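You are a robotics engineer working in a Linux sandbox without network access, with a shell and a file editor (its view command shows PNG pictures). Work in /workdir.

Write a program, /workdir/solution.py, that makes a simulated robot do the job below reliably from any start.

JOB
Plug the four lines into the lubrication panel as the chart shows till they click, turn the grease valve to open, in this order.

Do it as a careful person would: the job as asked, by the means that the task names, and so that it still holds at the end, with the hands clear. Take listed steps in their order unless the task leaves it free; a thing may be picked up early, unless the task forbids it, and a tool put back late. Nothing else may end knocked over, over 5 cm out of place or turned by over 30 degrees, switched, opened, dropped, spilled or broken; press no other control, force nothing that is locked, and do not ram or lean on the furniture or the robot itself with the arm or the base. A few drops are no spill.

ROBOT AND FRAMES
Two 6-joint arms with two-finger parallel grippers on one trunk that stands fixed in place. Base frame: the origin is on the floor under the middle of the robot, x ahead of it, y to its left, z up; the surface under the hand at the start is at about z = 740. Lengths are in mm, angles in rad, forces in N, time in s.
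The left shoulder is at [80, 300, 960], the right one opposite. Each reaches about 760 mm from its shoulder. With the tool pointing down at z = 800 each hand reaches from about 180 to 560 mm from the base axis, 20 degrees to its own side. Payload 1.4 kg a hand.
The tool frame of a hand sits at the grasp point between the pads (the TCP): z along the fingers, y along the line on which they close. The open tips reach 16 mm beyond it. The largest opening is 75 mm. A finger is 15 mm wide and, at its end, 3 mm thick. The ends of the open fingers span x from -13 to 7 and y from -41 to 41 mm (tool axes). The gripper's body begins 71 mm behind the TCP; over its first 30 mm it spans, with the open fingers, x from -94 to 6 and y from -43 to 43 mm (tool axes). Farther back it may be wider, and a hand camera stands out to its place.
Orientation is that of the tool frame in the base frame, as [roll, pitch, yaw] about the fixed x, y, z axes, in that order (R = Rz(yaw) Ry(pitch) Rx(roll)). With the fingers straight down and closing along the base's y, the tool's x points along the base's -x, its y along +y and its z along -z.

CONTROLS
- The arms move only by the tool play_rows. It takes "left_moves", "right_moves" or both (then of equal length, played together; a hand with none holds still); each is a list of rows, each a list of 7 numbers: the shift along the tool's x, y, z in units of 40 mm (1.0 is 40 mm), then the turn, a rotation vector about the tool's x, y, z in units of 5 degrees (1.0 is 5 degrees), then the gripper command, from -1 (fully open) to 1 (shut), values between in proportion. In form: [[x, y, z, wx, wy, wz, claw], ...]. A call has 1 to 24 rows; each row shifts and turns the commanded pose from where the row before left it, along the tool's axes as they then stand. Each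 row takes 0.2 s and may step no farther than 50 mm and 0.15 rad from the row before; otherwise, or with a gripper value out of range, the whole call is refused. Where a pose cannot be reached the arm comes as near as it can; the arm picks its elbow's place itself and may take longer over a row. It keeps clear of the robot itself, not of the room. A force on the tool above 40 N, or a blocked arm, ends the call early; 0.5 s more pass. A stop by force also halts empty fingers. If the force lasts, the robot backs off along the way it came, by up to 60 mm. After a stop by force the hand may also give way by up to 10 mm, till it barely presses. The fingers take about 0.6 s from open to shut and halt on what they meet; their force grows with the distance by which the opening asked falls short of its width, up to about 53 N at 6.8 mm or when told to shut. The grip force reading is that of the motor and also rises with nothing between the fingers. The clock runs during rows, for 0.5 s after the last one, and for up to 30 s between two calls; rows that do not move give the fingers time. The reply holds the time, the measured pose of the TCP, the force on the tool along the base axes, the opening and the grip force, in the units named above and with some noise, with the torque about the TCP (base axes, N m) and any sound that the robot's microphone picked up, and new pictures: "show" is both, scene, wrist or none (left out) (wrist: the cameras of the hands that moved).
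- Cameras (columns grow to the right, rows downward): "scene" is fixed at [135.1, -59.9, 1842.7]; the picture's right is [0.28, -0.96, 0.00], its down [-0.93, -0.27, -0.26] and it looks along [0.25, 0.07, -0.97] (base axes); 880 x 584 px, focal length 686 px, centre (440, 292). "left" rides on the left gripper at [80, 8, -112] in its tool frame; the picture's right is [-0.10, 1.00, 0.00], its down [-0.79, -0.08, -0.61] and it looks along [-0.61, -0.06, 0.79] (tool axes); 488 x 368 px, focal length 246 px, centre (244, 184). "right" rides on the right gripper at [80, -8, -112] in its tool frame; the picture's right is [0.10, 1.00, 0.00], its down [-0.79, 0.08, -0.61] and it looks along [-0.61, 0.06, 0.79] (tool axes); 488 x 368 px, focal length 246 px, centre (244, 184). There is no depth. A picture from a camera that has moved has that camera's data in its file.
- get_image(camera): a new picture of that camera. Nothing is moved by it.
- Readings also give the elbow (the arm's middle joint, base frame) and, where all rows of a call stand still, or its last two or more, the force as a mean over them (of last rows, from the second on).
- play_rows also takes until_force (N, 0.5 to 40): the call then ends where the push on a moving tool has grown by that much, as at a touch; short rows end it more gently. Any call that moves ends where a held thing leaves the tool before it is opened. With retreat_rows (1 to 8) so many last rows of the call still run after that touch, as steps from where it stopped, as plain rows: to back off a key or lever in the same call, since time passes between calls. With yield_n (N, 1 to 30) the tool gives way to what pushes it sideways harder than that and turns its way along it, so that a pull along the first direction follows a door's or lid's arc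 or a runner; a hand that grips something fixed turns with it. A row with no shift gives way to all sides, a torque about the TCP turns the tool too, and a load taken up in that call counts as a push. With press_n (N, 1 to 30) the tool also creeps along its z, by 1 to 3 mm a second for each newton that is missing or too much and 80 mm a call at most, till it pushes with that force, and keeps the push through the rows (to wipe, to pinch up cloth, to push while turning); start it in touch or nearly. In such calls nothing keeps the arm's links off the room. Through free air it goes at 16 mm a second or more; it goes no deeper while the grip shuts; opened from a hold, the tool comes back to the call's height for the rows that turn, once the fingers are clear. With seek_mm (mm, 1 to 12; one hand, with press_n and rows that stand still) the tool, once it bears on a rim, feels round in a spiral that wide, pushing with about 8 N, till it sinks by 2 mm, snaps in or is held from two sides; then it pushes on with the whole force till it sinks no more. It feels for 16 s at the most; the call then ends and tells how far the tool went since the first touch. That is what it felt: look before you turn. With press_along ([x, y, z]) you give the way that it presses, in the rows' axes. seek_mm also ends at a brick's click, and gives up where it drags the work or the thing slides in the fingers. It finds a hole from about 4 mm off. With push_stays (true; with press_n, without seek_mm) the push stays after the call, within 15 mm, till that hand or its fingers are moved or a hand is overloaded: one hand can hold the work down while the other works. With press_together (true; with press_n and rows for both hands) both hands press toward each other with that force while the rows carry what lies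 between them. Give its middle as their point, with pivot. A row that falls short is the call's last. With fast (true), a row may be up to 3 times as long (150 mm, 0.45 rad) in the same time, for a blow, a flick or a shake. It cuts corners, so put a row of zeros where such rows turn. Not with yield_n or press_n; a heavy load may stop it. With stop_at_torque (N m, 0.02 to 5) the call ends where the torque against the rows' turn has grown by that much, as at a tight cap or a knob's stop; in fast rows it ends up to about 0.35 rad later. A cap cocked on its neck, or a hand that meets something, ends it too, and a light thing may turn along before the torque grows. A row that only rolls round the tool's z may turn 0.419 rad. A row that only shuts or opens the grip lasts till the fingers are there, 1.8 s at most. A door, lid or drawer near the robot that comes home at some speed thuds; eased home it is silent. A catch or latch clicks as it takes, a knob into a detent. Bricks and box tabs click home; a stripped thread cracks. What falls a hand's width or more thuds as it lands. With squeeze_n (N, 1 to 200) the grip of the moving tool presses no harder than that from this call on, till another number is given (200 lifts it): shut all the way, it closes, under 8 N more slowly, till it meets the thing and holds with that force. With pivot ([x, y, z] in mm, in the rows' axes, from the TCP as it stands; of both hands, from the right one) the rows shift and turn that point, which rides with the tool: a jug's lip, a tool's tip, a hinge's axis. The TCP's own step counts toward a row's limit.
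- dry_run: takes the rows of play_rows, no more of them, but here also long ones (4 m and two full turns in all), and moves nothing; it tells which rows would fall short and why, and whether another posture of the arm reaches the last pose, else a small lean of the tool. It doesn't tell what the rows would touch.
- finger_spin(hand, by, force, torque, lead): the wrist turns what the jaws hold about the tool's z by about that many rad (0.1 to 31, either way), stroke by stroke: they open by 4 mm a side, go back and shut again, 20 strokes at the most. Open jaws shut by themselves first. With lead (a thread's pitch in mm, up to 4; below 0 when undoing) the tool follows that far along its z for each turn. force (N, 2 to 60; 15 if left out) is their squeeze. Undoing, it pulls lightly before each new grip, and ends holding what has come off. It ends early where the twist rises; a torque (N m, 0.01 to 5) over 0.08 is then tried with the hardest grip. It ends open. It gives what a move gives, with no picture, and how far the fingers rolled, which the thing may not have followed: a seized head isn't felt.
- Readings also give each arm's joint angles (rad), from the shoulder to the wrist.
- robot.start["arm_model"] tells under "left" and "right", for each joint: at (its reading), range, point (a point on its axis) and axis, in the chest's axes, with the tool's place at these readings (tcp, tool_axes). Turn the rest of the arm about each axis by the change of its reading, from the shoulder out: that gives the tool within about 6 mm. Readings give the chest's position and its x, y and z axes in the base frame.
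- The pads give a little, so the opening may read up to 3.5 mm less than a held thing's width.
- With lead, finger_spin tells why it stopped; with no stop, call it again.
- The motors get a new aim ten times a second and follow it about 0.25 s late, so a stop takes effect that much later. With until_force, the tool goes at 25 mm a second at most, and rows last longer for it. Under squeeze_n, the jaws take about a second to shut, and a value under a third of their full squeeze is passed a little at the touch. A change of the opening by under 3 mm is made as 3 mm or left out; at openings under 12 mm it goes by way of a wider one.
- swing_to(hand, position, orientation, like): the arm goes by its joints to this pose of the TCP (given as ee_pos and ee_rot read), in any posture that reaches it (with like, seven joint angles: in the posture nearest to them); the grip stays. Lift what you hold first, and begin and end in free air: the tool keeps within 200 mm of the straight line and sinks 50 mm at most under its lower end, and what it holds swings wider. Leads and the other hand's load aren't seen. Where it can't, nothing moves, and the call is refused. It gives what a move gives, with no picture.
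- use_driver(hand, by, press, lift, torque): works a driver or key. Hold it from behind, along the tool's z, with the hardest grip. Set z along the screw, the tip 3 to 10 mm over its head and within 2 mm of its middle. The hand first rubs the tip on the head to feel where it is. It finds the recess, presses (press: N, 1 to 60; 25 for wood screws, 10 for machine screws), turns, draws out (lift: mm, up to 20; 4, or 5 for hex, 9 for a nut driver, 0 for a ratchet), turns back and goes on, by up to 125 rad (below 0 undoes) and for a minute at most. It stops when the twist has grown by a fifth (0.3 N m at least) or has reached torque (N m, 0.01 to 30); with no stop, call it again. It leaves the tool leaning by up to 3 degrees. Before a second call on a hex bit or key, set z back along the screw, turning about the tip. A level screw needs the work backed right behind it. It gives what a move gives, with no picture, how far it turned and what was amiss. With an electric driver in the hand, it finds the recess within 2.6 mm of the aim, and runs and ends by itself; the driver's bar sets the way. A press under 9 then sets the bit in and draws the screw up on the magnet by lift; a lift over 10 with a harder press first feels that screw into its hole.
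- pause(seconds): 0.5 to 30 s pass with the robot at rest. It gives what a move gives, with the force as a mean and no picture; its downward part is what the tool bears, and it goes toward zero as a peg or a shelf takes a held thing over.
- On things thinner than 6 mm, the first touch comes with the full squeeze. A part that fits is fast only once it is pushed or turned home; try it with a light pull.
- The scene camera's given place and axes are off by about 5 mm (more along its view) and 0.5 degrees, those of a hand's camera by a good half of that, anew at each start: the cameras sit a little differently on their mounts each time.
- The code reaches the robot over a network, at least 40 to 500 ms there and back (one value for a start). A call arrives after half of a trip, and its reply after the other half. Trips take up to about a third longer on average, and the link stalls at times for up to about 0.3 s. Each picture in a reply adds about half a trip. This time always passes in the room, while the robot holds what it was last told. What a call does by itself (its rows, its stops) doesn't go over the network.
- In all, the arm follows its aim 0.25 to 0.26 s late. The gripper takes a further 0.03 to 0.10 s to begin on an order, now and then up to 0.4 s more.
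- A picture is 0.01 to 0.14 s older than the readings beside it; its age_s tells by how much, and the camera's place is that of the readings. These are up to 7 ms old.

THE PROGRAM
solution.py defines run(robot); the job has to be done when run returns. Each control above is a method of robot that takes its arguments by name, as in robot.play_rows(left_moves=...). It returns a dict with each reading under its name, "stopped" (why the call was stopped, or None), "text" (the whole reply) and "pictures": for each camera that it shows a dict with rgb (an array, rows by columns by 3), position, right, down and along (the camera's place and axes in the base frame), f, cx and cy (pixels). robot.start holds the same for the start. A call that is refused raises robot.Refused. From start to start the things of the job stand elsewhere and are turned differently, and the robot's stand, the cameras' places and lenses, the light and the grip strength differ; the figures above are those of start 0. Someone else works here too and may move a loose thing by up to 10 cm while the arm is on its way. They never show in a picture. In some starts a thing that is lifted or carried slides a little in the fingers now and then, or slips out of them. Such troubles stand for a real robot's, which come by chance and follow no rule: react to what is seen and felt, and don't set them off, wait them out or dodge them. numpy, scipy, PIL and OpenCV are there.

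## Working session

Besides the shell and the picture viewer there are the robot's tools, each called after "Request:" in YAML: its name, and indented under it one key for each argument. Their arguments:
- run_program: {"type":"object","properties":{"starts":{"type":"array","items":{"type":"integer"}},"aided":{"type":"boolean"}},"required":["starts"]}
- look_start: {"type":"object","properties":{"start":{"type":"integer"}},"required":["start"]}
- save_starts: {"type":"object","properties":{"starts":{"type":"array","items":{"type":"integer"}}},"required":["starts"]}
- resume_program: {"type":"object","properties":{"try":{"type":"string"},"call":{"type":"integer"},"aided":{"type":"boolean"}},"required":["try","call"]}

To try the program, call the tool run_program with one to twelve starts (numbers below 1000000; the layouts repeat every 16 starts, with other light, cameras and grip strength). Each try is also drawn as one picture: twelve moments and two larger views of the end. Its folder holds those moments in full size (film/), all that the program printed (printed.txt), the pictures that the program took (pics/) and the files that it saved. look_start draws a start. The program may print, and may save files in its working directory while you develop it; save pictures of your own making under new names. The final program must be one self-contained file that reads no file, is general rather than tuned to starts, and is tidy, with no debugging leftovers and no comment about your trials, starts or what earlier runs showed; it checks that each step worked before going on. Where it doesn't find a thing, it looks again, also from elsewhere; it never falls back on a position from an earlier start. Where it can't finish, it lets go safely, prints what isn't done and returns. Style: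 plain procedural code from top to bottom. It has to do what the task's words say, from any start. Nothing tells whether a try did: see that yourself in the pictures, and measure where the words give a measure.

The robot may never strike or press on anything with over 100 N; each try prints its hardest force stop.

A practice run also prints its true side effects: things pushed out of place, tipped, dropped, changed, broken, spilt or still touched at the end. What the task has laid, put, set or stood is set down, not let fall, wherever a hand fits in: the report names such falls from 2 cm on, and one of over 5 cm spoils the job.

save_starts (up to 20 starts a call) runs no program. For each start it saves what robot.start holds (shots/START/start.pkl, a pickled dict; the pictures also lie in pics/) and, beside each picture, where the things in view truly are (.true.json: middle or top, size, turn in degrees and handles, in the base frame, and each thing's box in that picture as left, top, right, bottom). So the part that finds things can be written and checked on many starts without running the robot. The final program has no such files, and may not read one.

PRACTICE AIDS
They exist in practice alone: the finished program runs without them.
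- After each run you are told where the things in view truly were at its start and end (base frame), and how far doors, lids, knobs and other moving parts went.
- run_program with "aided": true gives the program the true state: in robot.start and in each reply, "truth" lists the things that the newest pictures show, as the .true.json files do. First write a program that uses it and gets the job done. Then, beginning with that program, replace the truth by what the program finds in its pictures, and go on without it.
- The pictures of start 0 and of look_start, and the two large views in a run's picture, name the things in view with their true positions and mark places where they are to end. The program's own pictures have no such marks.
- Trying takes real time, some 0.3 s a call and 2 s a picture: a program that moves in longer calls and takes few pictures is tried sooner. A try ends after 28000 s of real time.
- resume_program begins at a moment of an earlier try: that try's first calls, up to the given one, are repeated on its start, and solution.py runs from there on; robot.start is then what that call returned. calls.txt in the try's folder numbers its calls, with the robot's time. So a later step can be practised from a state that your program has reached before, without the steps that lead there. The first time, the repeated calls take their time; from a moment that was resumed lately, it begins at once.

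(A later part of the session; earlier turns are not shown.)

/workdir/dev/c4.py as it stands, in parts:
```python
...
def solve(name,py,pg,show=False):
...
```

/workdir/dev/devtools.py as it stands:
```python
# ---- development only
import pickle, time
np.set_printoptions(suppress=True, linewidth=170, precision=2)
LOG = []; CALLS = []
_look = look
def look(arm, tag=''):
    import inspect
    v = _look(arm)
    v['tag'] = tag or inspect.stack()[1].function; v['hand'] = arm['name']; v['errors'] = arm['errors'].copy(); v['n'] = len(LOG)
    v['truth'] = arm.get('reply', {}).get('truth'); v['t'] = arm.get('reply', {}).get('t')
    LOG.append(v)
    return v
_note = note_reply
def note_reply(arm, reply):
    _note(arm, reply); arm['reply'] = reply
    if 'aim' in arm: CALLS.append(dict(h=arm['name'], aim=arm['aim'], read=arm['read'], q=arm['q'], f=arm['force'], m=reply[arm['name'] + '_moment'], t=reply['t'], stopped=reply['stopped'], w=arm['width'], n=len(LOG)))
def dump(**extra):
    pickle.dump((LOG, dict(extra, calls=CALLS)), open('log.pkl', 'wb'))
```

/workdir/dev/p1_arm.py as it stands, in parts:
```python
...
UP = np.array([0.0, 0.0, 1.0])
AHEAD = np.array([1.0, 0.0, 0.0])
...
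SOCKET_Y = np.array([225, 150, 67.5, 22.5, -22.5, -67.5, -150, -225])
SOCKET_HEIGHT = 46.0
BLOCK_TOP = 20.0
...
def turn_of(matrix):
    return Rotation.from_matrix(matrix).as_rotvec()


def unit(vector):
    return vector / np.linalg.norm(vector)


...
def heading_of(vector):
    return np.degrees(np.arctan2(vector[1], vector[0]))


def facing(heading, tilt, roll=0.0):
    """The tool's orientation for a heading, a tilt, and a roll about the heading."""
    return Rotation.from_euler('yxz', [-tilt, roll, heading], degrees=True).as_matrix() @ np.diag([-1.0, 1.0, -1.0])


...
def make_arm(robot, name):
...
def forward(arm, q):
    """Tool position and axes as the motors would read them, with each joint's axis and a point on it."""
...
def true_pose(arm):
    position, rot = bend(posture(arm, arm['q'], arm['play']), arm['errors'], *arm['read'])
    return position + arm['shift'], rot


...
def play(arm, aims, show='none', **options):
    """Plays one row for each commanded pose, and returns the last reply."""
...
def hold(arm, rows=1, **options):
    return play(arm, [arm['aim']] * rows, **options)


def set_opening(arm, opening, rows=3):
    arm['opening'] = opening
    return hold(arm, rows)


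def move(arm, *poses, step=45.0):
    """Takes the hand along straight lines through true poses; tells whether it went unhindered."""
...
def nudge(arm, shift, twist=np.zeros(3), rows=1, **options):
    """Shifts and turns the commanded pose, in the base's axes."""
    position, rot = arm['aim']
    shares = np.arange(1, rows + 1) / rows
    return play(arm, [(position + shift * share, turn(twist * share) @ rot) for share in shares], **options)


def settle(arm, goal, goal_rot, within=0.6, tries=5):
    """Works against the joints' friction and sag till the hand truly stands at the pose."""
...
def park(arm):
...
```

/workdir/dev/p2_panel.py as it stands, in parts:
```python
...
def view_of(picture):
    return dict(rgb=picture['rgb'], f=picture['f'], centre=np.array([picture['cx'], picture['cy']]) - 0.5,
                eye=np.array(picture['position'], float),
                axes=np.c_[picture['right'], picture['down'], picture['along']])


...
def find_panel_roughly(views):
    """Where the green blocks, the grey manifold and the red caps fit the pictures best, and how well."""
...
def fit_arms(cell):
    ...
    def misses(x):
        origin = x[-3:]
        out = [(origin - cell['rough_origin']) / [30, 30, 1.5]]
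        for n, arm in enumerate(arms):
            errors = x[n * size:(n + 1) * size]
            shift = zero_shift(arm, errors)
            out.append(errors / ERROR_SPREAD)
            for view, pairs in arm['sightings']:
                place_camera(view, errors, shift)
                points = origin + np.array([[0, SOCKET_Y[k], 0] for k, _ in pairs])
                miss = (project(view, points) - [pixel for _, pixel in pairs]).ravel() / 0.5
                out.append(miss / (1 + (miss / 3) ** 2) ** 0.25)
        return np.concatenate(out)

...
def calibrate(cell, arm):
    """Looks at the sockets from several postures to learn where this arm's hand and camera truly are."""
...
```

```bash
cd /workdir && cat shots/0/pics/*scene*.true.json | head -c 5000; echo; cat runs/005_start0/printed.txt | cut -c1-330; cat dev/sheet.py; cat dev/base.py
```

```text
{"time_s": 0.0, "things": [{"name": "red grease line", "centre": [407.0, -75.0, 744.0], "corners": [[408.0, -305.0, 747.0], [404.0, 155.0, 747.0], [404.0, 155.0, 747.0], [408.0, -305.0, 747.0]], "top_z": 747.0, "box": [365, 271, 639, 348]}, {"name": "red line plug", "centre": [404.0, 179.0, 747.0], "size": [14.0, 16.0, 52.0], "yaw": 92.0, "tilt": 90, "foot_top_z": [740.0, 754.0], "box": [335, 262, 366, 275]}, {"name": "red line plug", "centre": [408.0, -329.0, 747.0], "size": [14.0, 16.0, 52.0], "yaw": 82.0, "tilt": 90, "foot_top_z": [740.0, 754.0], "box": [638, 343, 671, 357]}, {"name": "yellow grease line", "centre": [328.0, 182.0, 744.0], "corners": [[328.0, -48.0, 747.0], [329.0, 412.0, 747.0], [329.0, 412.0, 747.0], [328.0, -48.0, 747.0]], "top_z": 747.0, "box": [202, 271, 470, 351]}, {"name": "yellow line plug", "centre": [329.0, 436.0, 747.0], "size": [14.0, 16.0, 52.0], "yaw": 96.0, "tilt": 90, "foot_top_z":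 [740.0, 754.0], "box": [173, 263, 204, 275]}, {"name": "yellow line plug", "centre": [328.0, -72.0, 747.0], "size": [14.0, 16.0, 52.0], "yaw": 88.0, "tilt": 90, "foot_top_z": [740.0, 754.0], "box": [469, 347, 502, 360]}, {"name": "blue grease line", "centre": [437.0, 150.0, 744.0], "corners": [[448.0, -80.0, 747.0], [425.0, 380.0, 747.0], [425.0, 380.0, 747.0], [448.0, -80.0, 747.0]], "top_z": 747.0, "box": [241, 223, 508, 287]}, {"name": "blue line plug", "centre": [424.0, 404.0, 747.0], "size": [14.0, 16.0, 52.0], "yaw": 92.0, "tilt": 90, "foot_top_z": [740.0, 754.0], "box": [212, 216, 243, 227]}, {"name": "blue line plug", "centre": [449.0, -104.0, 747.0], "size": [14.0, 16.0, 52.0], "yaw": 92.0, "tilt": 90, "foot_top_z": [740.0, 754.0], "box": [508, 282, 540, 294]}, {"name": "green grease line", "centre": [283.0, -65.0, 744.0], "corners": [[282.0, -295.0, 747.0], [286.0, 165.0, 747.0], [286.0, 165.0, 747.0], [282.0, -295.0, 747.0]], "top_z": 747.0, "box": [336, 337, 615, 423]}, {"name": "green line plug", "centre": [286.0, 189.0, 747.0], "size": [14.0, 16.0, 52.0], "yaw": 91.0, "tilt": 90, "foot_top_z": [740.0, 754.0], "box": [306, 328, 338, 341]}, {"name": "green line plug", "centre": [282.0, -319.0, 747.0], "size": [14.0, 16.0, 52.0], "yaw": 90.0, "tilt": 90, "foot_top_z": [740.0, 754.0], "box": [614, 418, 648, 433]}, {"name": "grease valve", "centre": [540.0, 17.0, 826.0], "handles": [[540.0, 10.0, 826.0]], "moves": "turns", "axis": [0.0, 0.0, 1.0], "pivot": [540.0, 60.0, 822.0], "now": 0.0, "shut_open": [0.0, 90.0], "box": [436, 188, 490, 212]}, {"name": "safety goggles", "centre": [500.0, -630.0, 672.0], "size": [164.0, 159.0, 76.0], "yaw": -60.0, "tilt": 1, "foot_top_z": [634.0, 711.0], "box": [778, 312, 816, 401]}, {"name": "grease line chart", "centre": [785.0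, -117.0, 873.0], "size": [420.0, 193.0, 265.0], "yaw": -99.0, "tilt": 0, "foot_top_z": [740.0, 1005.0], "box": [447, 0, 772, 207]}]}
rough [485.  55. 786.] 1.2624276
True [466.16  59.53 785.54] [ 0.86 -0.04  0.77 -2.67  1.44  1.26 -1.6   0.12  4.62 -0.1   0.05 -0.02  0.05 -0.01  0.46] [6, 5, 3, 4, 5, 6, 5] 2.263251368
True [466.91  60.52 785.17] [-0.07  0.85 -0.56 -5.79 -0.99  0.26  4.33 -0.94 -1.74 -0.01  0.03 -0.02 -0.64 -0.82  0.67] [8, 5, 4, 5, 4, 6, 5] 3.9227713900000003
[0.9, 0.4, 0.8, 0.7, 0.4, 0.5, 0.5]
[0.3, 0.6, 1.3, 0.4, 0.7, 0.6, 0.3]
2.4833857741590166
12 [ 1.23 -0.39 15.98] [-7.1  0.3  0.7]
4 [-0.7  -0.88  5.17] [ 0.  -0.3  0.7]
0 [-0.57 -0.91 -1.23] [-2.1 -0.7  1.4]
0.9096991800031692 [-0.53  0.7  -0.24] [ 1.2 -0.7 -0.4]
width 14.4 53.2 [-1.27 -0.51 -1.44] [ 1.3  0.4 -0.2]
width 14.4
tip in tool [-30.36  -0.    27.18]
20 tip [-18.27  -1.01   1.86] [-0.19 -0.25  0.06] F [-1.2 -0.5  2.6] 14.4 None []
10 tip [-10.09  -1.18   1.41] [-0.07 -0.23 -0.18] F [-2.9 -0.2 -0.3] 14.4 None []
5 tip [-4.3 -1.   1.8] [ 0.03 -0.22 -0.24] F [-3.2 -0.3  0.3] 14.4 None []
3 tip [-3.52  0.4   1.43] [-0.06  0.18 -0.06] F [-2.1 -0.1 -0.6] 14.4 None []
2 tip [-1.41  0.72  1.48] [ 0.04  0.07 -0.01] F [ 0.5 -0.4 -0.4] 14.4 None []
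1 tip [-1.4   0.52  1.47] [ 0.04  0.07 -0.01] F [-1.5  1.4  0.4] 14.4 None []
0 tip [1.69 0.86 2.66] [-0.08 -0.45  0.22] F [-1.1  0.5 -0.7] 14.4 None []
1 tip [3.28 0.14 2.26] [-0.19 -0.72  0.18] F [-5.1 -0.7  0.5] 14.4 None []
2 tip [3.91 0.2  1.96] [-0.08 -0.72  0.17] F [-3.5  0.  -1.9] 14.4 None []
3 tip [4.74 0.31 2.27] [-0.09 -0.89  0.23] F [-6.5 -0.1 -1.3] 14.4 None []
4 tip [5.32 0.45 2.36] [-0.09 -1.01  0.23] F [-9.2 -1.  -0.7] 14.4 None []
5 tip [6.19 0.2  2.86] [ 0.01 -1.24  0.21] F [-2.   1.3 -5.7] 14.4 None []
6 tip [ 7.56 -0.06  3.4 ] [-0.21 -1.46  0.29] F [-0.5  0.2 -3.3] 14.4 None []
7 tip [11.56  0.15  3.69] [-0.12 -2.37  0.22] F [-7.3  0.9 -5.5] 14.4 None []
8 tip [12.57  0.43  3.97] [-0.13 -2.48  0.23] F [-15.   -0.4  -4.4] 14.4 None []
9 tip [9.71 0.57 2.79] [-0.12 -1.97  0.23] F [ 0.5 -1.2 -1. ] 14.4 None ['stops so far: 1']
10 tip [10.34  0.37  3.27] [-0.22 -2.2   0.18] F [-3.   0.3 -0.2] 14.4 None ['stops so far: 1']
11 tip [10.86  0.23  3.51] [-0.12 -2.25  0.22] F [-8.7 -1.4 -2.4] 14.4 None ['stops so far: 1']
12 tip [11.68  0.21  3.78] [-0.12 -2.48  0.22] F [-9.   0.4 -1.7] 14.4 None ['stops so far: 1']
13 tip [12.32  0.54  4.41] [-0.13 -2.65  0.27] F [-9.   0.5 -2. ] 14.4 None ['stops so far: 1']
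relax tip [ 9.41 -0.15  2.55] [-0.11 -2.03  0.17] F [-1.9 -0.3  1.2] 14.4 None ['stops so far: 1']
import sys,pickle,numpy as np,cv2
# usage: sheet.py run_dir first last [x y w h scale cols]
L,_=pickle.load(open(sys.argv[1]+'/log.pkl','rb'))
a=sys.argv[2:]
idx=[int(i) for i in a[0].split(',')] if ',' in a[0] else range(int(a[0].split(':')[0]),min(int(a[0].split(':')[1]),len(L)))
x,y,w,h,s,c=[float(k) if i==4 else int(k) for i,k in enumerate(a[1:])] if len(a)>1 else (0,0,488,368,1,4)
ims=[]
for i in idx:
    v=L[i]; im=v['rgb'][:,:,::-1]
    if im.shape[1]>500: im=cv2.resize(im,(int(w*s),int(h*s)),interpolation=cv2.INTER_AREA)
    else: im=cv2.resize(im[y:y+h,x:x+w],(int(w*s),int(h*s)),interpolation=cv2.INTER_CUBIC)
    im=im.copy(); cv2.putText(im,f"{i} {v['tag']}",(4,18),0,.6,(255,255,255),2); ims.append(im)
while len(ims)%c: ims.append(ims[0]*0)
cv2.imwrite('v/a.png',np.vstack([np.hstack(ims[i:i+c]) for i in range(0,len(ims),c)]))
import numpy as np, pickle, cv2
from scipy.spatial.transform import Rotation as Rot
LOG=[]
def rz(a): return Rot.from_euler('z',a,degrees=True).as_matrix()
def ry(a): return Rot.from_euler('y',a,degrees=True).as_matrix()
def rx(a): return Rot.from_euler('x',a,degrees=True).as_matrix()
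def ori(head,tilt,roll=0): return rz(head)@rx(roll)@ry(-tilt)@np.diag([-1.,1,-1])
def pose(r,h): return np.array(r[h+'_ee_pos'],float), Rot.from_euler('xyz',r[h+'_ee_rot']).as_matrix()
def rows_to(p0,R0,p1,R1,g,step=40,ang=0.12,n=None):
    rv=Rot.from_matrix(R0.T@R1).as_rotvec()
    if n is None: n=max(1,int(np.ceil(max(np.linalg.norm(p1-p0)/step,np.linalg.norm(rv)/ang))))
    out=[]
    for i in range(n):
        R=R0@Rot.from_rotvec(rv*i/n).as_matrix()
        out.append([*map(float,R.T@(p1-p0)/n/40),*map(float,np.degrees(rv)/n/5),float(g)])
    return out
def keep(tag,r):
    LOG.append((tag,r)); return r
def dump():
    pickle.dump(LOG,open('log.pkl','wb'))
J6=[0,1,3,4,5,6]
def rod(v): return cv2.Rodrigues(np.asarray(v,float))[0]
def log(R): return Rot.from_matrix(R).as_rotvec()
def chain(st,h):
    m=st['arm_model'][h]; ax=np.array(m['axis'],float)[J6]; c=np.array(st['chest position'])
    return dict(axis=ax/np.linalg.norm(ax,axis=1)[:,None],point=np.array(m['point'])[J6]+c,at=np.array(m['at'])[J6],rng=np.array(m['range'])[J6],tcp=np.array(m['tcp'])+c,axes=Rot.from_matrix(np.array(m['tool_axes']).T).as_matrix())
def fk(m,q):
    R=np.eye(3); t=np.zeros(3); ax=[];pt=[]
    for a,p,d in zip(m['axis'],m['point'],q-m['at']):
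        ax.append(R@a); pt.append(R@p+t); D=rod(a*d); t=t+R@(p-D@p); R=R@D
    return R@m['tcp']+t, R@m['axes'], np.array(ax),np.array(pt)
def ik(m,P,R,q=None):
    q=(m['at'] if q is None else q).copy()
    for i in range(40):
        p,Q,ax,pt=fk(m,q); e=np.r_[(P-p)/300,log(R@Q.T)]
        if np.abs(e).max()<1e-3: return q
        J=np.r_[np.cross(ax,p-pt).T/300,ax.T]
        d=np.linalg.solve(J.T@J+1e-3*np.eye(6),J.T@e); d*=min(1,.4/np.abs(d).max())
        q=np.clip(q+d,m['rng'][:,0]+.06,m['rng'][:,1]-.06)
        q[2]=max(q[2],.7)
    return None
```

```bash
cd /workdir && sed -i 's/^SOCKET_HEIGHT = 46.0/SOCKET_HEIGHT = 50.0/; s/^VALVE_PIVOT = .*/VALVE_PIVOT = np.array([70.0, 0.0, 36.0])/' dev/p1_arm.py && cat > dev/e5.py <<'EOF'
def run2(robot):
    st=robot.start
    cell=dict(arms=[make_arm(robot,'left'),make_arm(robot,'right')])
    o,s=find_panel_roughly([view_of(st['pictures']['scene'])]); print('rough',o,s)
    cell['origin']=cell['rough_origin']=o
    for arm in cell['arms']:
        print(calibrate(cell,arm),cell['origin'],arm['errors'],[len(p) for _,p in arm['sightings']])
    for colour,k,hand,opts in (('blue',0,0,dict(press_n=25,seek_mm=3)),('red',7,1,dict(press_n=25)),('yellow',1,0,dict(press_n=30,seek_mm=2))):
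        arm=cell['arms'][hand]
        T=[t for t in st['truth'] if t['name'].startswith(colour)]
        c=max((np.array(t['centre']) for t in T if 'plug' in t['name']),key=lambda c:c[1]*arm['side'])
        e=max((np.array(k) for k in T[0]['corners']),key=lambda c:c[1]*arm['side']); d=unit(c-e); hd=heading_of(d)
        tilt=25; R=facing(hd,tilt); P=c-d*13+UP*11.0
        arm['opening']=32
        move(arm,(P+UP*70,R)); look(arm,'above')
        move(arm,(P+UP*25,R)); settle(arm,P+UP*25,R); look(arm,'near')
        for h in (12,4,0):
            nudge(arm,P+UP*h-true_pose(arm)[0])
        print(settle(arm,P,R),true_pose(arm)[0]-P,arm['force']); look(arm,'down')
        r=set_opening(arm,0,5); print('width',arm['width'],r['left_grasp_force'],true_pose(arm)[0]-P,arm['force']); look(arm,'shut')
        p,Q=true_pose(arm); tipl=Q.T@(c+d*26-p); tipl[1]=0; print('tip in tool',tipl)
        move(arm,(P+UP*60,R),step=20); look(arm,'lift'); print('width',arm['width'])
        S=cell['origin']+[0,SOCKET_Y[k],0]; R=facing(0,tilt); G=S-R@tipl
        def rep(k,r):
            p,Q=true_pose(arm); print(k,'t',r['t'],'tip',p+Q@tipl-S,np.degrees(turn_of(Q@R.T)),'F',arm['force'],arm['width'],r['stopped'],[l for l in r['text'].split('\n') if not l.startswith(('left','right','chest','t:'))])
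        move(arm,(G+[-50,0,25],R),(G+[-30,0,0],R),step=20)
        for h in (20,10,5,3,2,1):
            p,Q=true_pose(arm); r=nudge(arm,G-AHEAD*h-p,turn_of(R@Q.T))
        rep(h,r)
        look(arm,'1')
        along=arm['aim'][1].T@AHEAD
        along=true_pose(arm)[1].T@AHEAD
        r=hold(arm,10,press_along=[float(a) for a in along],**opts); rep('press',r); print(r['text'])
        look(arm,'end')
        arm['aim']=arm['read']
        rep('relax',hold(arm))
        set_opening(arm,28); look(arm,'open')
        p,Q=true_pose(arm)
        move(arm,(p+[-10,0,50],R),step=20); look(arm,'off')
        park(arm)
EOF
cat > dev/mk.sh <<'EOF'
#!/bin/bash
# usage: mk.sh part... : builds solution.py
cd /workdir; cat "$@" > solution.py; python3 -m py_compile solution.py && wc -l solution.py
EOF
chmod +x dev/mk.sh; dev/mk.sh dev/p1_arm.py dev/p2_panel.py dev/devtools.py dev/e5.py
```

```text
490 solution.py
```

Request:
run_program:
  starts: [0]
  aided: true

```text
start 0: the program crashed; ended at 0 s after 0 calls; force stops 0; side effects: none; picture: runs/006_start0/film.png
truly, at the start (base frame, mm): red grease line middle [407.0, -75.0, 744.0]; red line plug middle [404.0, 179.0, 747.0], turned 92.0 degrees; red line plug middle [408.0, -329.0, 747.0], turned 82.0 degrees; yellow grease line middle [328.0, 182.0, 744.0]; yellow line plug middle [329.0, 436.0, 747.0], turned 96.0 degrees; yellow line plug middle [328.0, -72.0, 747.0], turned 88.0 degrees; blue grease line middle [437.0, 150.0, 744.0]; blue line plug middle [424.0, 404.0, 747.0], turned 92.0 degrees; blue line plug middle [449.0, -104.0, 747.0], turned 92.0 degrees; green grease line middle [283.0, -65.0, 744.0]; green line plug middle [286.0, 189.0, 747.0], turned 91.0 degrees; green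 line plug middle [282.0, -319.0, 747.0], turned 90.0 degrees; grease valve middle [540.0, 17.0, 826.0], turned to 0.0 degrees (shut 0.0, open 90.0); safety goggles middle [500.0, -630.0, 672.0], turned -60.0 degrees; grease line chart middle [785.0, -117.0, 873.0], turned -99.0 degrees
truly, at the end (base frame, mm): red grease line middle [407.0, -75.0, 744.0]; red line plug middle [404.0, 179.0, 747.0], turned 92.0 degrees; red line plug middle [408.0, -329.0, 747.0], turned 82.0 degrees; yellow grease line middle [328.0, 182.0, 744.0]; yellow line plug middle [329.0, 436.0, 747.0], turned 96.0 degrees; yellow line plug middle [328.0, -72.0, 747.0], turned 88.0 degrees; blue grease line middle [437.0, 150.0, 744.0]; blue line plug middle [424.0, 404.0, 747.0], turned 92.0 degrees; blue line plug middle [449.0, -104.0, 747.0], turned 92.0 degrees; green grease line middle [283.0, -65.0, 744.0]; green line plug middle [286.0, 189.0, 747.0], turned 91.0 degrees; green line plug middle [282.0, -319.0, 747.0], turned 90.0 degrees; grease valve middle [540.0, 17.0, 826.0], turned to 0.0 degrees (shut 0.0, open 90.0); safety goggles middle [500.0, -630.0, 672.0], turned -60.0 degrees; grease line chart middle [785.0, -117.0, 873.0], turned -99.0 degrees
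truly, parts that move: grease valve turns from 0 (shut) to 90 (open) degrees: 0 at the start, 0 to 0 on the way, 0 at the end
Traceback (most recent call last):
KeyError: 'run'
```

```bash
cd /workdir && cat >> dev/devtools.py <<'EOF'
def run(robot):
    try: run2(robot)
    finally: dump()
EOF
dev/mk.sh dev/p1_arm.py dev/p2_panel.py dev/devtools.py dev/e5.py
```

```text
493 solution.py
```

Request:
run_program:
  starts: [0]
  aided: true

```text
start 0: the program ran to its end; ended at 216 s after 142 calls; force stops 0; side effects: none; picture: runs/007_start0/film.png
truly, at the start (base frame, mm): red grease line middle [407.0, -75.0, 744.0]; red line plug middle [404.0, 179.0, 747.0], turned 92.0 degrees; red line plug middle [408.0, -329.0, 747.0], turned 82.0 degrees; yellow grease line middle [328.0, 182.0, 744.0]; yellow line plug middle [329.0, 436.0, 747.0], turned 96.0 degrees; yellow line plug middle [328.0, -72.0, 747.0], turned 88.0 degrees; blue grease line middle [437.0, 150.0, 744.0]; blue line plug middle [424.0, 404.0, 747.0], turned 92.0 degrees; blue line plug middle [449.0, -104.0, 747.0], turned 92.0 degrees; green grease line middle [283.0, -65.0, 744.0]; green line plug middle [286.0, 189.0, 747.0], turned 91.0 degrees; green line plug middle [282.0, -319.0, 747.0], turned 90.0 degrees; grease valve middle [540.0, 17.0, 826.0], turned to 0.0 degrees (shut 0.0, open 90.0); safety goggles middle [500.0, -630.0, 672.0], turned -60.0 degrees; grease line chart middle [785.0, -117.0, 873.0], turned -99.0 degrees
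truly, at the end (base frame, mm): red grease line middle [367.0, -45.0, 744.0]; red line plug middle [405.0, 181.0, 747.0], turned 141.0 degrees; red line plug middle [444.0, -175.0, 747.0], turned -95.0 degrees; yellow grease line middle [323.0, 182.0, 744.0]; yellow line plug middle [300.0, 435.0, 747.0], turned 110.0 degrees; yellow line plug middle [310.0, -70.0, 747.0], turned 80.0 degrees; blue grease line middle [403.0, 130.0, 745.0]; blue line plug middle [368.0, 381.0, 747.0], turned 106.0 degrees; blue line plug middle [453.0, -119.0, 747.0], turned 84.0 degrees; green grease line middle [283.0, -65.0, 744.0]; green line plug middle [286.0, 189.0, 747.0], turned 91.0 degrees; green line plug middle [282.0, -319.0, 747.0], turned 90.0 degrees; grease valve middle [540.0, 17.0, 826.0], turned to 0.0 degrees (shut 0.0, open 90.0); safety goggles middle [500.0, -630.0, 672.0], turned -60.0 degrees
truly, parts that move: grease valve turns from 0 (shut) to 90 (open) degrees: 0 at the start, 0 to 0 on the way, 0 at the end
.    25.94]
width 14.4
1 t 140.6 tip [-1.62 -0.49 -0.67] [0.05 0.12 0.31] F [-5.2 -2.2  0.7] 14.4 None []
press t 144.1 tip [  0.75  -5.02 -30.11] [-1.56 11.73  1.85] F [-10.9  -1.3   0.8] 14.4 None []
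t: 144.1
left_ee_pos: [335.0, 346.7, 913.2]
left_ee_rot: [-3.103, 0.279, -2.962]
left_ft_force: [1.6, 0.4, 0.2]
left_mean force: [0.93, -0.16, -0.31]
left_moment: [0.05, -0.03, 0.0]
left_gripper_width: 74.9
left_grasp_force: 0.1
left_joint angles: [-0.192, -0.03, 0.0, 2.112, 0.78, 1.529, -0.01]
left_elbow: [72.1, 301.9, 1224.1]
right_ee_pos: [437.5, -176.7, 773.6]
right_ee_rot: [-3.073, 0.152, -3.096]
right_ft_force: [-10.9, -1.3, 0.8]
right_mean force: [-12.99, -2.29, 1.79]
right_moment: [-0.01, -0.03, -0.03]
right_gripper_width: 14.4
right_grasp_force: 52.6
right_joint angles: [0.33, 0.737, 0.0, 1.651, 0.627, 1.679, 0.283]
right_elbow: [247.1, -235.9, 1155.1]
right joints allow a turn about the tool's z of: [1.745, -2.443]
chest position: [-0.0, 0.1, 960.0]
chest axes: [[1.0, 0.0, 0.0002], [0.0, 1.0, 0.0], [-0.0002, 0.0, 1.0]]
relax t 145.7 tip [  0.75  -5.02 -30.11] [-1.56 11.73  1.85] F [-9.6  0.1  1.6] 14.4 None []
1.1858737589960386 [-0.11  1.08  0.47] [-1.9 -2.5 -0.7]
width 0.0 36.6 [-0.2   1.4   0.55] [-0.1 -0.3 -0.7]
tip in tool [-29.12   0.    26.44]
width 0.0
1 t 187.6 tip [-0.91  0.87 -0.46] [0.01 0.01 0.16] F [-6.   0.8  1.5] 0.0 None []
press t 207.6 tip [17.42 -1.85 -5.14] [ 4.26 13.11 -0.14] F [-7.8  2.2 10.1] 0.0 None ['the left tool went since the first touch: [-1.1, 0.2, 3.3]']
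t: 207.6
left_ee_pos: [453.4, 208.1, 803.4]
left_ee_rot: [3.082, 0.173, 3.106]
left_ft_force: [-7.8, 2.2, 10.1]
left_mean force: [-11.92, 2.06, 6.53]
left_moment: [0.1, -0.28, 0.03]
left_gripper_width: 0.0
left_grasp_force: 36.5
left_joint angles: [0.246, 0.681, 0.0, 1.616, 0.689, 1.665, 0.209]
left_elbow: [240.1, 255.0, 1165.1]
right_ee_pos: [324.1, -338.7, 902.9]
right_ee_rot: [3.099, 0.196, 2.935]
right_ft_force: [1.3, 0.3, 0.7]
right_mean force: [0.91, 0.08, -0.08]
right_moment: [-0.05, -0.01, 0.01]
right_gripper_width: 74.9
right_grasp_force: 0.0
right_joint angles: [-0.173, 0.01, 0.0, 2.112, 0.822, 1.534, 0.031]
right_elbow: [82.0, -303.9, 1224.0]
left joints allow a turn about the tool's z of: [2.269, -1.745]
the left tool went since the first touch: [-1.1, 0.2, 3.3]
chest position: [-0.3, 0.1, 960.0]
chest axes: [[1.0, 0.0, 0.0004], [0.0, 1.0, 0.0], [-0.0004, 0.0, 1.0]]
relax t 209.3 tip [17.42 -1.85 -5.14] [ 4.26 13.11 -0.14] F [-8.7  1.8  9.9] 0.0 None []
```

```bash
cd /workdir && grep -v '^\(left\|right\|chest\)' runs/007_start0/printed.txt | cut -c1-260; python3 dev/sheet.py runs/007_start0 14:42 124 130 240 200 1.1 7
```

```text
rough [485.  55. 790.] 1.2794873
True [466.98  58.02 788.68] [ 0.75 -0.07  0.51 -2.8   1.54  1.16 -2.01 -0.19  3.99 -0.16 -0.05 -0.02  0.05 -0.01  1.32] [6, 5, 3, 5, 5, 6, 5]
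True [466.5   60.63 787.04] [ 0.34  0.66 -0.67 -5.71 -0.96  0.44  4.8  -0.08 -0.65  0.04 -0.02 -0.07  0.32 -2.15  2.91] [8, 5, 2, 5, 5, 6, 5]
0.7220087877682053 [-0.47  0.39  0.38] [-1.9  0.   0.1]
width 14.4 52.9 [-0.6  -0.32 -0.23] [ 0.5 -0.2  0.2]
tip in tool [-31.17   0.    26.24]
width 14.4
1 t 80.2 tip [-0.41  0.22  0.19] [-0.18 -0.04  0.05] F [-2.7  1.   0. ] 0.0 None []
press t 100.5 tip [20.01 -1.31 -4.03] [-0.9  12.7  -1.05] F [-11.6  -0.8  -0.1] 0.0 None ['the left tool went since the first touch: [-0.8, 0.4, 4.1]']
t: 100.5
the left tool went since the first touch: [-0.8, 0.4, 4.1]
relax t 102.1 tip [20.01 -1.31 -4.03] [-0.9  12.7  -1.05] F [-11.8  -0.7   1.8] 0.0 None []
0.4349075053934455 [ 0.09 -0.03 -0.42] [1.9 0.  2.6]
width 14.4 0.0 [-0.32 -0.44 -0.27] [ 0.3 -0.3  0.8]
tip in tool [-30.48   0.    25.94]
width 14.4
1 t 140.6 tip [-1.62 -0.49 -0.67] [0.05 0.12 0.31] F [-5.2 -2.2  0.7] 14.4 None []
press t 144.1 tip [  0.75  -5.02 -30.11] [-1.56 11.73  1.85] F [-10.9  -1.3   0.8] 14.4 None []
t: 144.1
relax t 145.7 tip [  0.75  -5.02 -30.11] [-1.56 11.73  1.85] F [-9.6  0.1  1.6] 14.4 None []
1.1858737589960386 [-0.11  1.08  0.47] [-1.9 -2.5 -0.7]
width 0.0 36.6 [-0.2   1.4   0.55] [-0.1 -0.3 -0.7]
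tip in tool [-29.12   0.    26.44]
width 0.0
1 t 187.6 tip [-0.91  0.87 -0.46] [0.01 0.01 0.16] F [-6.   0.8  1.5] 0.0 None []
press t 207.6 tip [17.42 -1.85 -5.14] [ 4.26 13.11 -0.14] F [-7.8  2.2 10.1] 0.0 None ['the left tool went since the first touch: [-1.1, 0.2, 3.3]']
t: 207.6
the left tool went since the first touch: [-1.1, 0.2, 3.3]
relax t 209.3 tip [17.42 -1.85 -5.14] [ 4.26 13.11 -0.14] F [-8.7  1.8  9.9] 0.0 None []
```

View /workdir/v/a.png

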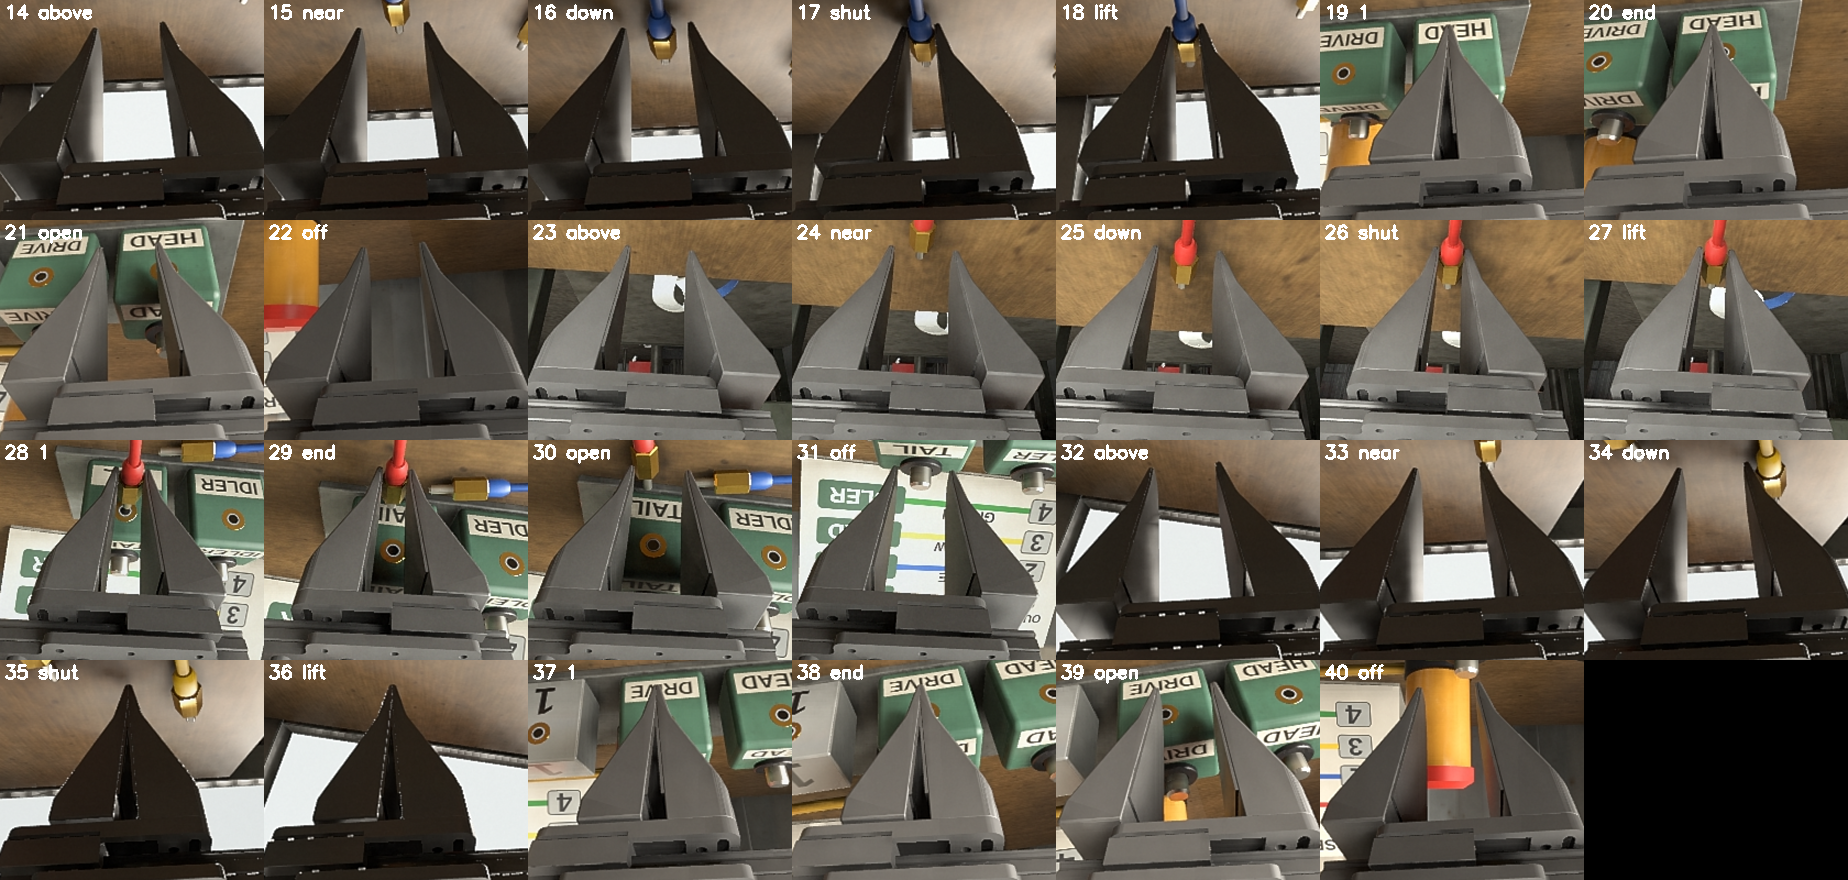

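```bash
cd /workdir && sed -i 's|/ \[30, 30, 1.5\]|/ [30, 30, 5]|' dev/p2_panel.py && cat > dev/e6.py <<'EOF'
KP=np.array([80,80,80,10,10,10.])
def qaim(arm):
    q=arm['q'].copy()
    for _ in range(30):
        p,Q,ax,pt=forward(arm,q); miss=np.r_[(arm['aim'][0]-p)/300,turn_of(arm['aim'][1]@Q.T)]
        q=q+np.linalg.solve(np.r_[np.cross(ax,p-pt).T/300,ax.T],miss)*0.7
    return q
def touch(arm,P,R):
    move(arm,(P+UP*60,R),(P+UP*12,R)); settle(arm,P+UP*12,R,tries=2)
    zs=[]
    for i in range(9):
        nudge(arm,-UP*3); p,Q=true_pose(arm); zs.append((p+Q@[7,0,16])[2])
    print(arm['name'],P[:2],'tip z',np.array(zs),arm['force'])
    move(arm,(P+UP*60,R))
    return zs[-1]
def run2(robot):
    st=robot.start
    cell=dict(arms=[make_arm(robot,'left'),make_arm(robot,'right')])
    o,s=find_panel_roughly([view_of(st['pictures']['scene'])]); print('rough',o,s)
    cell['origin']=cell['rough_origin']=o
    for arm in cell['arms']:
        print(calibrate(cell,arm),cell['origin'],arm['errors'],[len(p) for _,p in arm['sightings']])
    for arm in cell['arms']:
        s=arm['side']; arm['opening']=10
        for x,y,h in ((365,60,0),(365,280,0),(365,350,90),(240,200,0),(480,400,60)):
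            touch(arm,np.array([x,y*s,757.5]),facing(h*s,25))
        park(arm)
    for colour,k,hand in (('blue',0,0),('red',7,1)):
        arm=cell['arms'][hand]
        T=[t for t in st['truth'] if t['name'].startswith(colour)]
        c=max((np.array(t['centre']) for t in T if 'plug' in t['name']),key=lambda c:c[1]*arm['side'])
        e=max((np.array(k) for k in T[0]['corners']),key=lambda c:c[1]*arm['side']); d=unit(c-e); hd=heading_of(d)
        tilt=25; R=facing(hd,tilt); 
        c[2]=cell['table']+7
        P=c-d*13+UP*11.0
        arm['opening']=32
        move(arm,(P+UP*70,R)); look(arm,'above')
        move(arm,(P+UP*25,R)); settle(arm,P+UP*25,R); look(arm,'near')
        for h in (12,4,0):
            nudge(arm,P+UP*h-true_pose(arm)[0])
        print(settle(arm,P,R),true_pose(arm)[0]-P,arm['force']); look(arm,'down')
        r=set_opening(arm,0,5); print('width',arm['width'],r['left_grasp_force'],true_pose(arm)[0]-P,arm['force']); look(arm,'shut')
        p,Q=true_pose(arm); tipl=Q.T@(c+d*26-p); tipl[1]=0; print('tip in tool',tipl)
        move(arm,(P+UP*60,R),step=20); look(arm,'lift'); print('width',arm['width'])
        S=cell['origin']+[0,SOCKET_Y[k],0]; R=facing(0,tilt); G=S-R@tipl
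        def rep(k,r):
            p,Q=true_pose(arm); print(k,'t',r['t'],'tip',p+Q@tipl-S,np.degrees(turn_of(Q@R.T)),'F',arm['force'],arm['width'],r['stopped'],[l for l in r['text'].split('\n') if not l.startswith(('left','right','chest','t:'))])
        move(arm,(G+[-50,0,25],R),(G+[-30,0,0],R),step=20)
        for h in (20,10,5,3,2,1):
            p,Q=true_pose(arm); r=nudge(arm,G-AHEAD*h-p,turn_of(R@Q.T))
        rep(h,r)
        look(arm,'1')
        def push(dF,rows=2,still=0):
            p,Q,ax,pt=forward(arm,arm['q']); tau=np.cross(ax,p+Q@tipl-pt)@AHEAD*dF/1000
            qa=qaim(arm)
            aims=[forward(arm,qa+tau/KP*s)[:2] for s in np.arange(1,rows+1)/rows]
            return play(arm,aims+aims[-1:]*still)
        for k in range(5):
            r=push(1.5); rep(k,r)
        look(arm,'in')
        r=push(22,rows=5); rep('hard',r); print(r['text'])
        look(arm,'end')
        p,Q=true_pose(arm); move(arm,(p,Q))
        rep('relax',hold(arm))
        set_opening(arm,28); look(arm,'open')
        p,Q=true_pose(arm)
        move(arm,(p+[-10,0,50],R),step=20); look(arm,'off')
        park(arm)
EOF
dev/mk.sh dev/p1_arm.py dev/p2_panel.py dev/devtools.py dev/e6.py
```

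```text
521 solution.py
```

Request:
run_program:
  starts: [0]
  aided: true

```text
start 0: the program ran to its end; ended at 278 s after 251 calls; force stops 0; side effects: none; picture: runs/008_start0/film.png
truly, at the start (base frame, mm): red grease line middle [407.0, -75.0, 744.0]; red line plug middle [404.0, 179.0, 747.0], turned 92.0 degrees; red line plug middle [408.0, -329.0, 747.0], turned 82.0 degrees; yellow grease line middle [328.0, 182.0, 744.0]; yellow line plug middle [329.0, 436.0, 747.0], turned 96.0 degrees; yellow line plug middle [328.0, -72.0, 747.0], turned 88.0 degrees; blue grease line middle [437.0, 150.0, 744.0]; blue line plug middle [424.0, 404.0, 747.0], turned 92.0 degrees; blue line plug middle [449.0, -104.0, 747.0], turned 92.0 degrees; green grease line middle [283.0, -65.0, 744.0]; green line plug middle [286.0, 189.0, 747.0], turned 91.0 degrees; green line plug middle [282.0, -319.0, 747.0], turned 90.0 degrees; grease valve middle [540.0, 17.0, 826.0], turned to 0.0 degrees (shut 0.0, open 90.0); safety goggles middle [500.0, -630.0, 672.0], turned -60.0 degrees; grease line chart middle [785.0, -117.0, 873.0], turned -99.0 degrees
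truly, at the end (base frame, mm): red grease line middle [424.0, -129.0, 744.0]; red line plug middle [404.0, 124.0, 747.0], turned 94.0 degrees; red line plug middle [451.0, -382.0, 747.0], turned 96.0 degrees; yellow grease line middle [328.0, 182.0, 744.0]; yellow line plug middle [329.0, 436.0, 747.0], turned 96.0 degrees; yellow line plug middle [328.0, -72.0, 747.0], turned 88.0 degrees; blue grease line middle [440.0, 157.0, 744.0]; blue line plug middle [445.0, 411.0, 747.0], turned 83.0 degrees; blue line plug middle [449.0, -97.0, 747.0], turned 91.0 degrees; green grease line middle [283.0, -65.0, 744.0]; green line plug middle [286.0, 189.0, 747.0], turned 91.0 degrees; green line plug middle [282.0, -319.0, 747.0], turned 90.0 degrees; grease valve middle [540.0, 17.0, 826.0], turned to 0.0 degrees (shut 0.0, open 90.0); safety goggles middle [500.0, -630.0, 672.0], turned -60.0 degrees
truly, parts that move: grease valve turns from 0 (shut) to 90 (open) degrees: 0 at the start, 0 to 0 on the way, 0 at the end
 about the tool's z of: [2.094, -2.094]
chest position: [0.1, 0.1, 960.0]
chest axes: [[1.0, 0.0, 0.0], [0.0, 1.0, 0.0], [0.0, 0.0, 1.0]]
stops so far: 1
stopped in row 5 (left hand): the arm was blocked (hand on something outside); the commanded pose is now the measured one
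relax t 223.1 tip [25.81 -1.66 16.97] [-0.68 -5.86 -0.19] F [-5.2  0.   3. ] 0.0 None ['stops so far: 1']
1.8646532487283505 [-1.5   0.56  0.95] [0.5 0.7 5.5]
width 14.4 0.0 [-3.55  0.15  1.16] [-0.8  0.7  5.7]
tip in tool [-30.68   0.    27.23]
width 0.0
1 t 260.9 tip [-1.36 -0.87  0.08] [-0.19 -0.12  0.03] F [-2.1 -1.1  0.7] 0.0 None ['stops so far: 1']
0 t 262.7 tip [8.73 2.44 4.51] [ 0.37 -1.86  0.12] F [-5.5 -2.1  0.8] 0.0 None ['stops so far: 1']
1 t 263.7 tip [19.7   4.84 10.65] [ 0.81 -4.33 -0.45] F [-0.6  0.6  1.2] 0.0 None ['stops so far: 1']
2 t 264.7 tip [27.46  6.91 15.07] [ 1.29 -5.9  -0.53] F [-2.6  0.  -0.2] 0.0 None ['stops so far: 1']
3 t 265.8 tip [27.9   6.69 15.31] [ 1.3  -5.96 -0.65] F [-0.6 -0.5 -1. ] 0.0 None ['stops so far: 1']
4 t 266.8 tip [28.11  6.59 15.72] [ 1.39 -6.08 -0.6 ] F [-4.6  0.9 -1.4] 0.0 None ['stops so far: 1']
hard t 269.6 tip [9.59 1.82 6.34] [ 0.49 -1.79 -0.17] F [-2.3 -0.9  0.8] 0.0 stopped in row 5 (right hand): the arm was blocked (hand on something outside); the commanded pose is now the measured one ['stops so far: 2', 'stopped in row 5 (right hand): the arm was blocked (hand on something outside); the commanded pose is now the measured one']
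t: 269.6
left_ee_pos: [312.6, 345.4, 925.8]
left_ee_rot: [-3.101, 0.145, -2.963]
left_ft_force: [-0.6, -0.5, 0.3]
left_moment: [0.01, 0.01, 0.0]
left_gripper_width: 74.9
left_grasp_force: 0.1
left_joint angles: [-0.201, -0.003, 0.0, 2.03, 0.97, 1.527, -0.024]
left_elbow: [79.2, 304.1, 1224.2]
right_ee_pos: [442.7, -169.3, 796.3]
right_ee_rot: [-3.096, 0.397, -3.131]
right_ft_force: [-2.3, -0.9, 0.8]
right_moment: [0.03, 0.07, 0.07]
right_gripper_width: 0.0
right_grasp_force: 36.4
right_joint angles: [0.368, 0.541, 0.0, 1.908, 0.333, 1.749, 0.333]
right_elbow: [206.0, -243.9, 1186.0]
right joints allow a turn about the tool's z of: [1.745, -2.443]
chest position: [0.2, -0.0, 960.0]
chest axes: [[1.0, 0.0001, 0.0], [-0.0001, 1.0, 0.0001], [0.0, -0.0001, 1.0]]
stops so far: 2
stopped in row 5 (right hand): the arm was blocked (hand on something outside); the commanded pose is now the measured one
relax t 272.1 tip [28.52  6.86 15.77] [ 1.6  -6.36 -0.67] F [-5.8 -0.9  3.8] 0.0 None ['stops so far: 2']
```

```bash
cd /workdir && grep -v '^\(left_\|right_\|chest\)' runs/008_start0/printed.txt | cut -c1-260; python3 dev/sheet.py runs/008_start0 14:42 164 130 160 130 1.8 5
```

```text
rough [485.  55. 790.] 1.2794873
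True [467.49  57.11 788.24] [ 0.81 -0.01  0.25 -2.76  1.56  1.11 -2.93 -0.31  3.96 -0.13  0.03 -0.02  0.04 -0.01  0.16] [7, 5, 3, 4, 4, 6, 5]
True [466.32  59.77 785.87] [ 0.58  0.71 -0.58 -5.61 -0.94  0.68  4.97 -0.57 -0.36 -0.03 -0.16 -0.03  0.87 -2.07  2.01] [8, 5, 2, 5, 5, 6, 5]
left [365.  60.] tip z [750.02 747.15 744.13 741.19 739.11 736.   735.9  735.7  735.6 ] [-2.2  1.1  8.2]
left [365. 280.] tip z [748.48 744.84 742.56 739.67 735.7  735.5  735.4  735.2  735.09] [-6.6 -0.1 19.4]
left [365. 350.] tip z [749.3  746.52 744.24 741.02 737.63 735.74 735.55 735.44 735.24] [-2.2 -0.8 10.5]
left [240. 200.] tip z [781.73 781.73 781.73 781.73 781.73 781.73 781.63 781.63 781.63] [0.7 0.3 1.1]
left [480. 400.] tip z [748.27 745.25 742.97 740.29 736.98 734.06 733.97 733.87 733.57] [-1.9 -0.3  6.5]
right [365. -60.] tip z [748.4  745.67 743.23 739.57 738.84 738.6  738.7  738.7  738.71] [-3.8 -1.8  9.8]
right [ 365. -280.] tip z [749.78 746.36 744.15 740.69 738.05 738.27 738.31 738.37 738.38] [-6.9 -1.7 18.3]
right [ 365. -350.] tip z [747.44 744.64 741.77 738.51 738.19 738.32 738.32 738.12 738.21] [-2.3  1.7 13.5]
right [ 240. -200.] tip z [787.96 787.96 787.96 787.94 787.94 787.92 787.82 787.82 787.82] [ 0.2 -0.4  1.1]
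right [ 480. -400.] tip z [747.73 747.11 745.92 742.02 739.49 736.74 735.69 735.91 735.68] [-1.1  0.3  5.2]
0.9364804320913517 [-0.28  0.5  -0.74] [ 1.4  0.3 -1.2]
width 14.4 53.5 [-0.77  1.32 -0.84] [0.5 0.  0.4]
tip in tool [-29.8    0.    25.16]
width 0.0
1 t 211.8 tip [-0.8  -0.05  0.24] [-0.15 -0.09 -0.09] F [-2.6 -0.2  0.1] 0.0 None []
0 t 213.7 tip [11.97 -0.77  7.12] [-0.26 -2.64 -0.06] F [-2.6  1.1 -1.7] 0.0 None []
1 t 214.9 tip [24.9  -0.6  14.83] [-0.32 -5.19 -0.01] F [ 6.4 -0.3 -1. ] 0.0 None []
2 t 215.9 tip [25.18 -0.69 15.  ] [-0.52 -5.29 -0.11] F [-1.4  0.1  0. ] 0.0 None []
3 t 216.9 tip [25.52 -0.32 14.79] [-0.52 -5.41  0.  ] F [-4.7 -1.3 -0.4] 0.0 None []
4 t 217.9 tip [26.02 -0.57 15.11] [-0.52 -5.58 -0.06] F [-5.5  0.7  0. ] 0.0 None []
hard t 220.7 tip [ 9.73 -0.67  9.35] [-0.55 -1.89 -0.1 ] F [-3.2  0.   1.4] 0.0 stopped in row 5 (left hand): the arm was blocked (hand on something outside); the commanded pose is now the measured one ['stops so far: 1', 'stopped in row 5 (left hand): the arm
t: 220.7
left joints allow a turn about the tool's z of: [2.094, -2.094]
stops so far: 1
stopped in row 5 (left hand): the arm was blocked (hand on something outside); the commanded pose is now the measured one
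relax t 223.1 tip [25.81 -1.66 16.97] [-0.68 -5.86 -0.19] F [-5.2  0.   3. ] 0.0 None ['stops so far: 1']
1.8646532487283505 [-1.5   0.56  0.95] [0.5 0.7 5.5]
width 14.4 0.0 [-3.55  0.15  1.16] [-0.8  0.7  5.7]
tip in tool [-30.68   0.    27.23]
width 0.0
1 t 260.9 tip [-1.36 -0.87  0.08] [-0.19 -0.12  0.03] F [-2.1 -1.1  0.7] 0.0 None ['stops so far: 1']
0 t 262.7 tip [8.73 2.44 4.51] [ 0.37 -1.86  0.12] F [-5.5 -2.1  0.8] 0.0 None ['stops so far: 1']
1 t 263.7 tip [19.7   4.84 10.65] [ 0.81 -4.33 -0.45] F [-0.6  0.6  1.2] 0.0 None ['stops so far: 1']
2 t 264.7 tip [27.46  6.91 15.07] [ 1.29 -5.9  -0.53] F [-2.6  0.  -0.2] 0.0 None ['stops so far: 1']
3 t 265.8 tip [27.9   6.69 15.31] [ 1.3  -5.96 -0.65] F [-0.6 -0.5 -1. ] 0.0 None ['stops so far: 1']
4 t 266.8 tip [28.11  6.59 15.72] [ 1.39 -6.08 -0.6 ] F [-4.6  0.9 -1.4] 0.0 None ['stops so far: 1']
hard t 269.6 tip [9.59 1.82 6.34] [ 0.49 -1.79 -0.17] F [-2.3 -0.9  0.8] 0.0 stopped in row 5 (right hand): the arm was blocked (hand on something outside); the commanded pose is now the measured one ['stops so far: 2', 'stopped in row 5 (right hand): the arm 
t: 269.6
right joints allow a turn about the tool's z of: [1.745, -2.443]
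stops so far: 2
stopped in row 5 (right hand): the arm was blocked (hand on something outside); the commanded pose is now the measured one
relax t 272.1 tip [28.52  6.86 15.77] [ 1.6  -6.36 -0.67] F [-5.8 -0.9  3.8] 0.0 None ['stops so far: 2']
```

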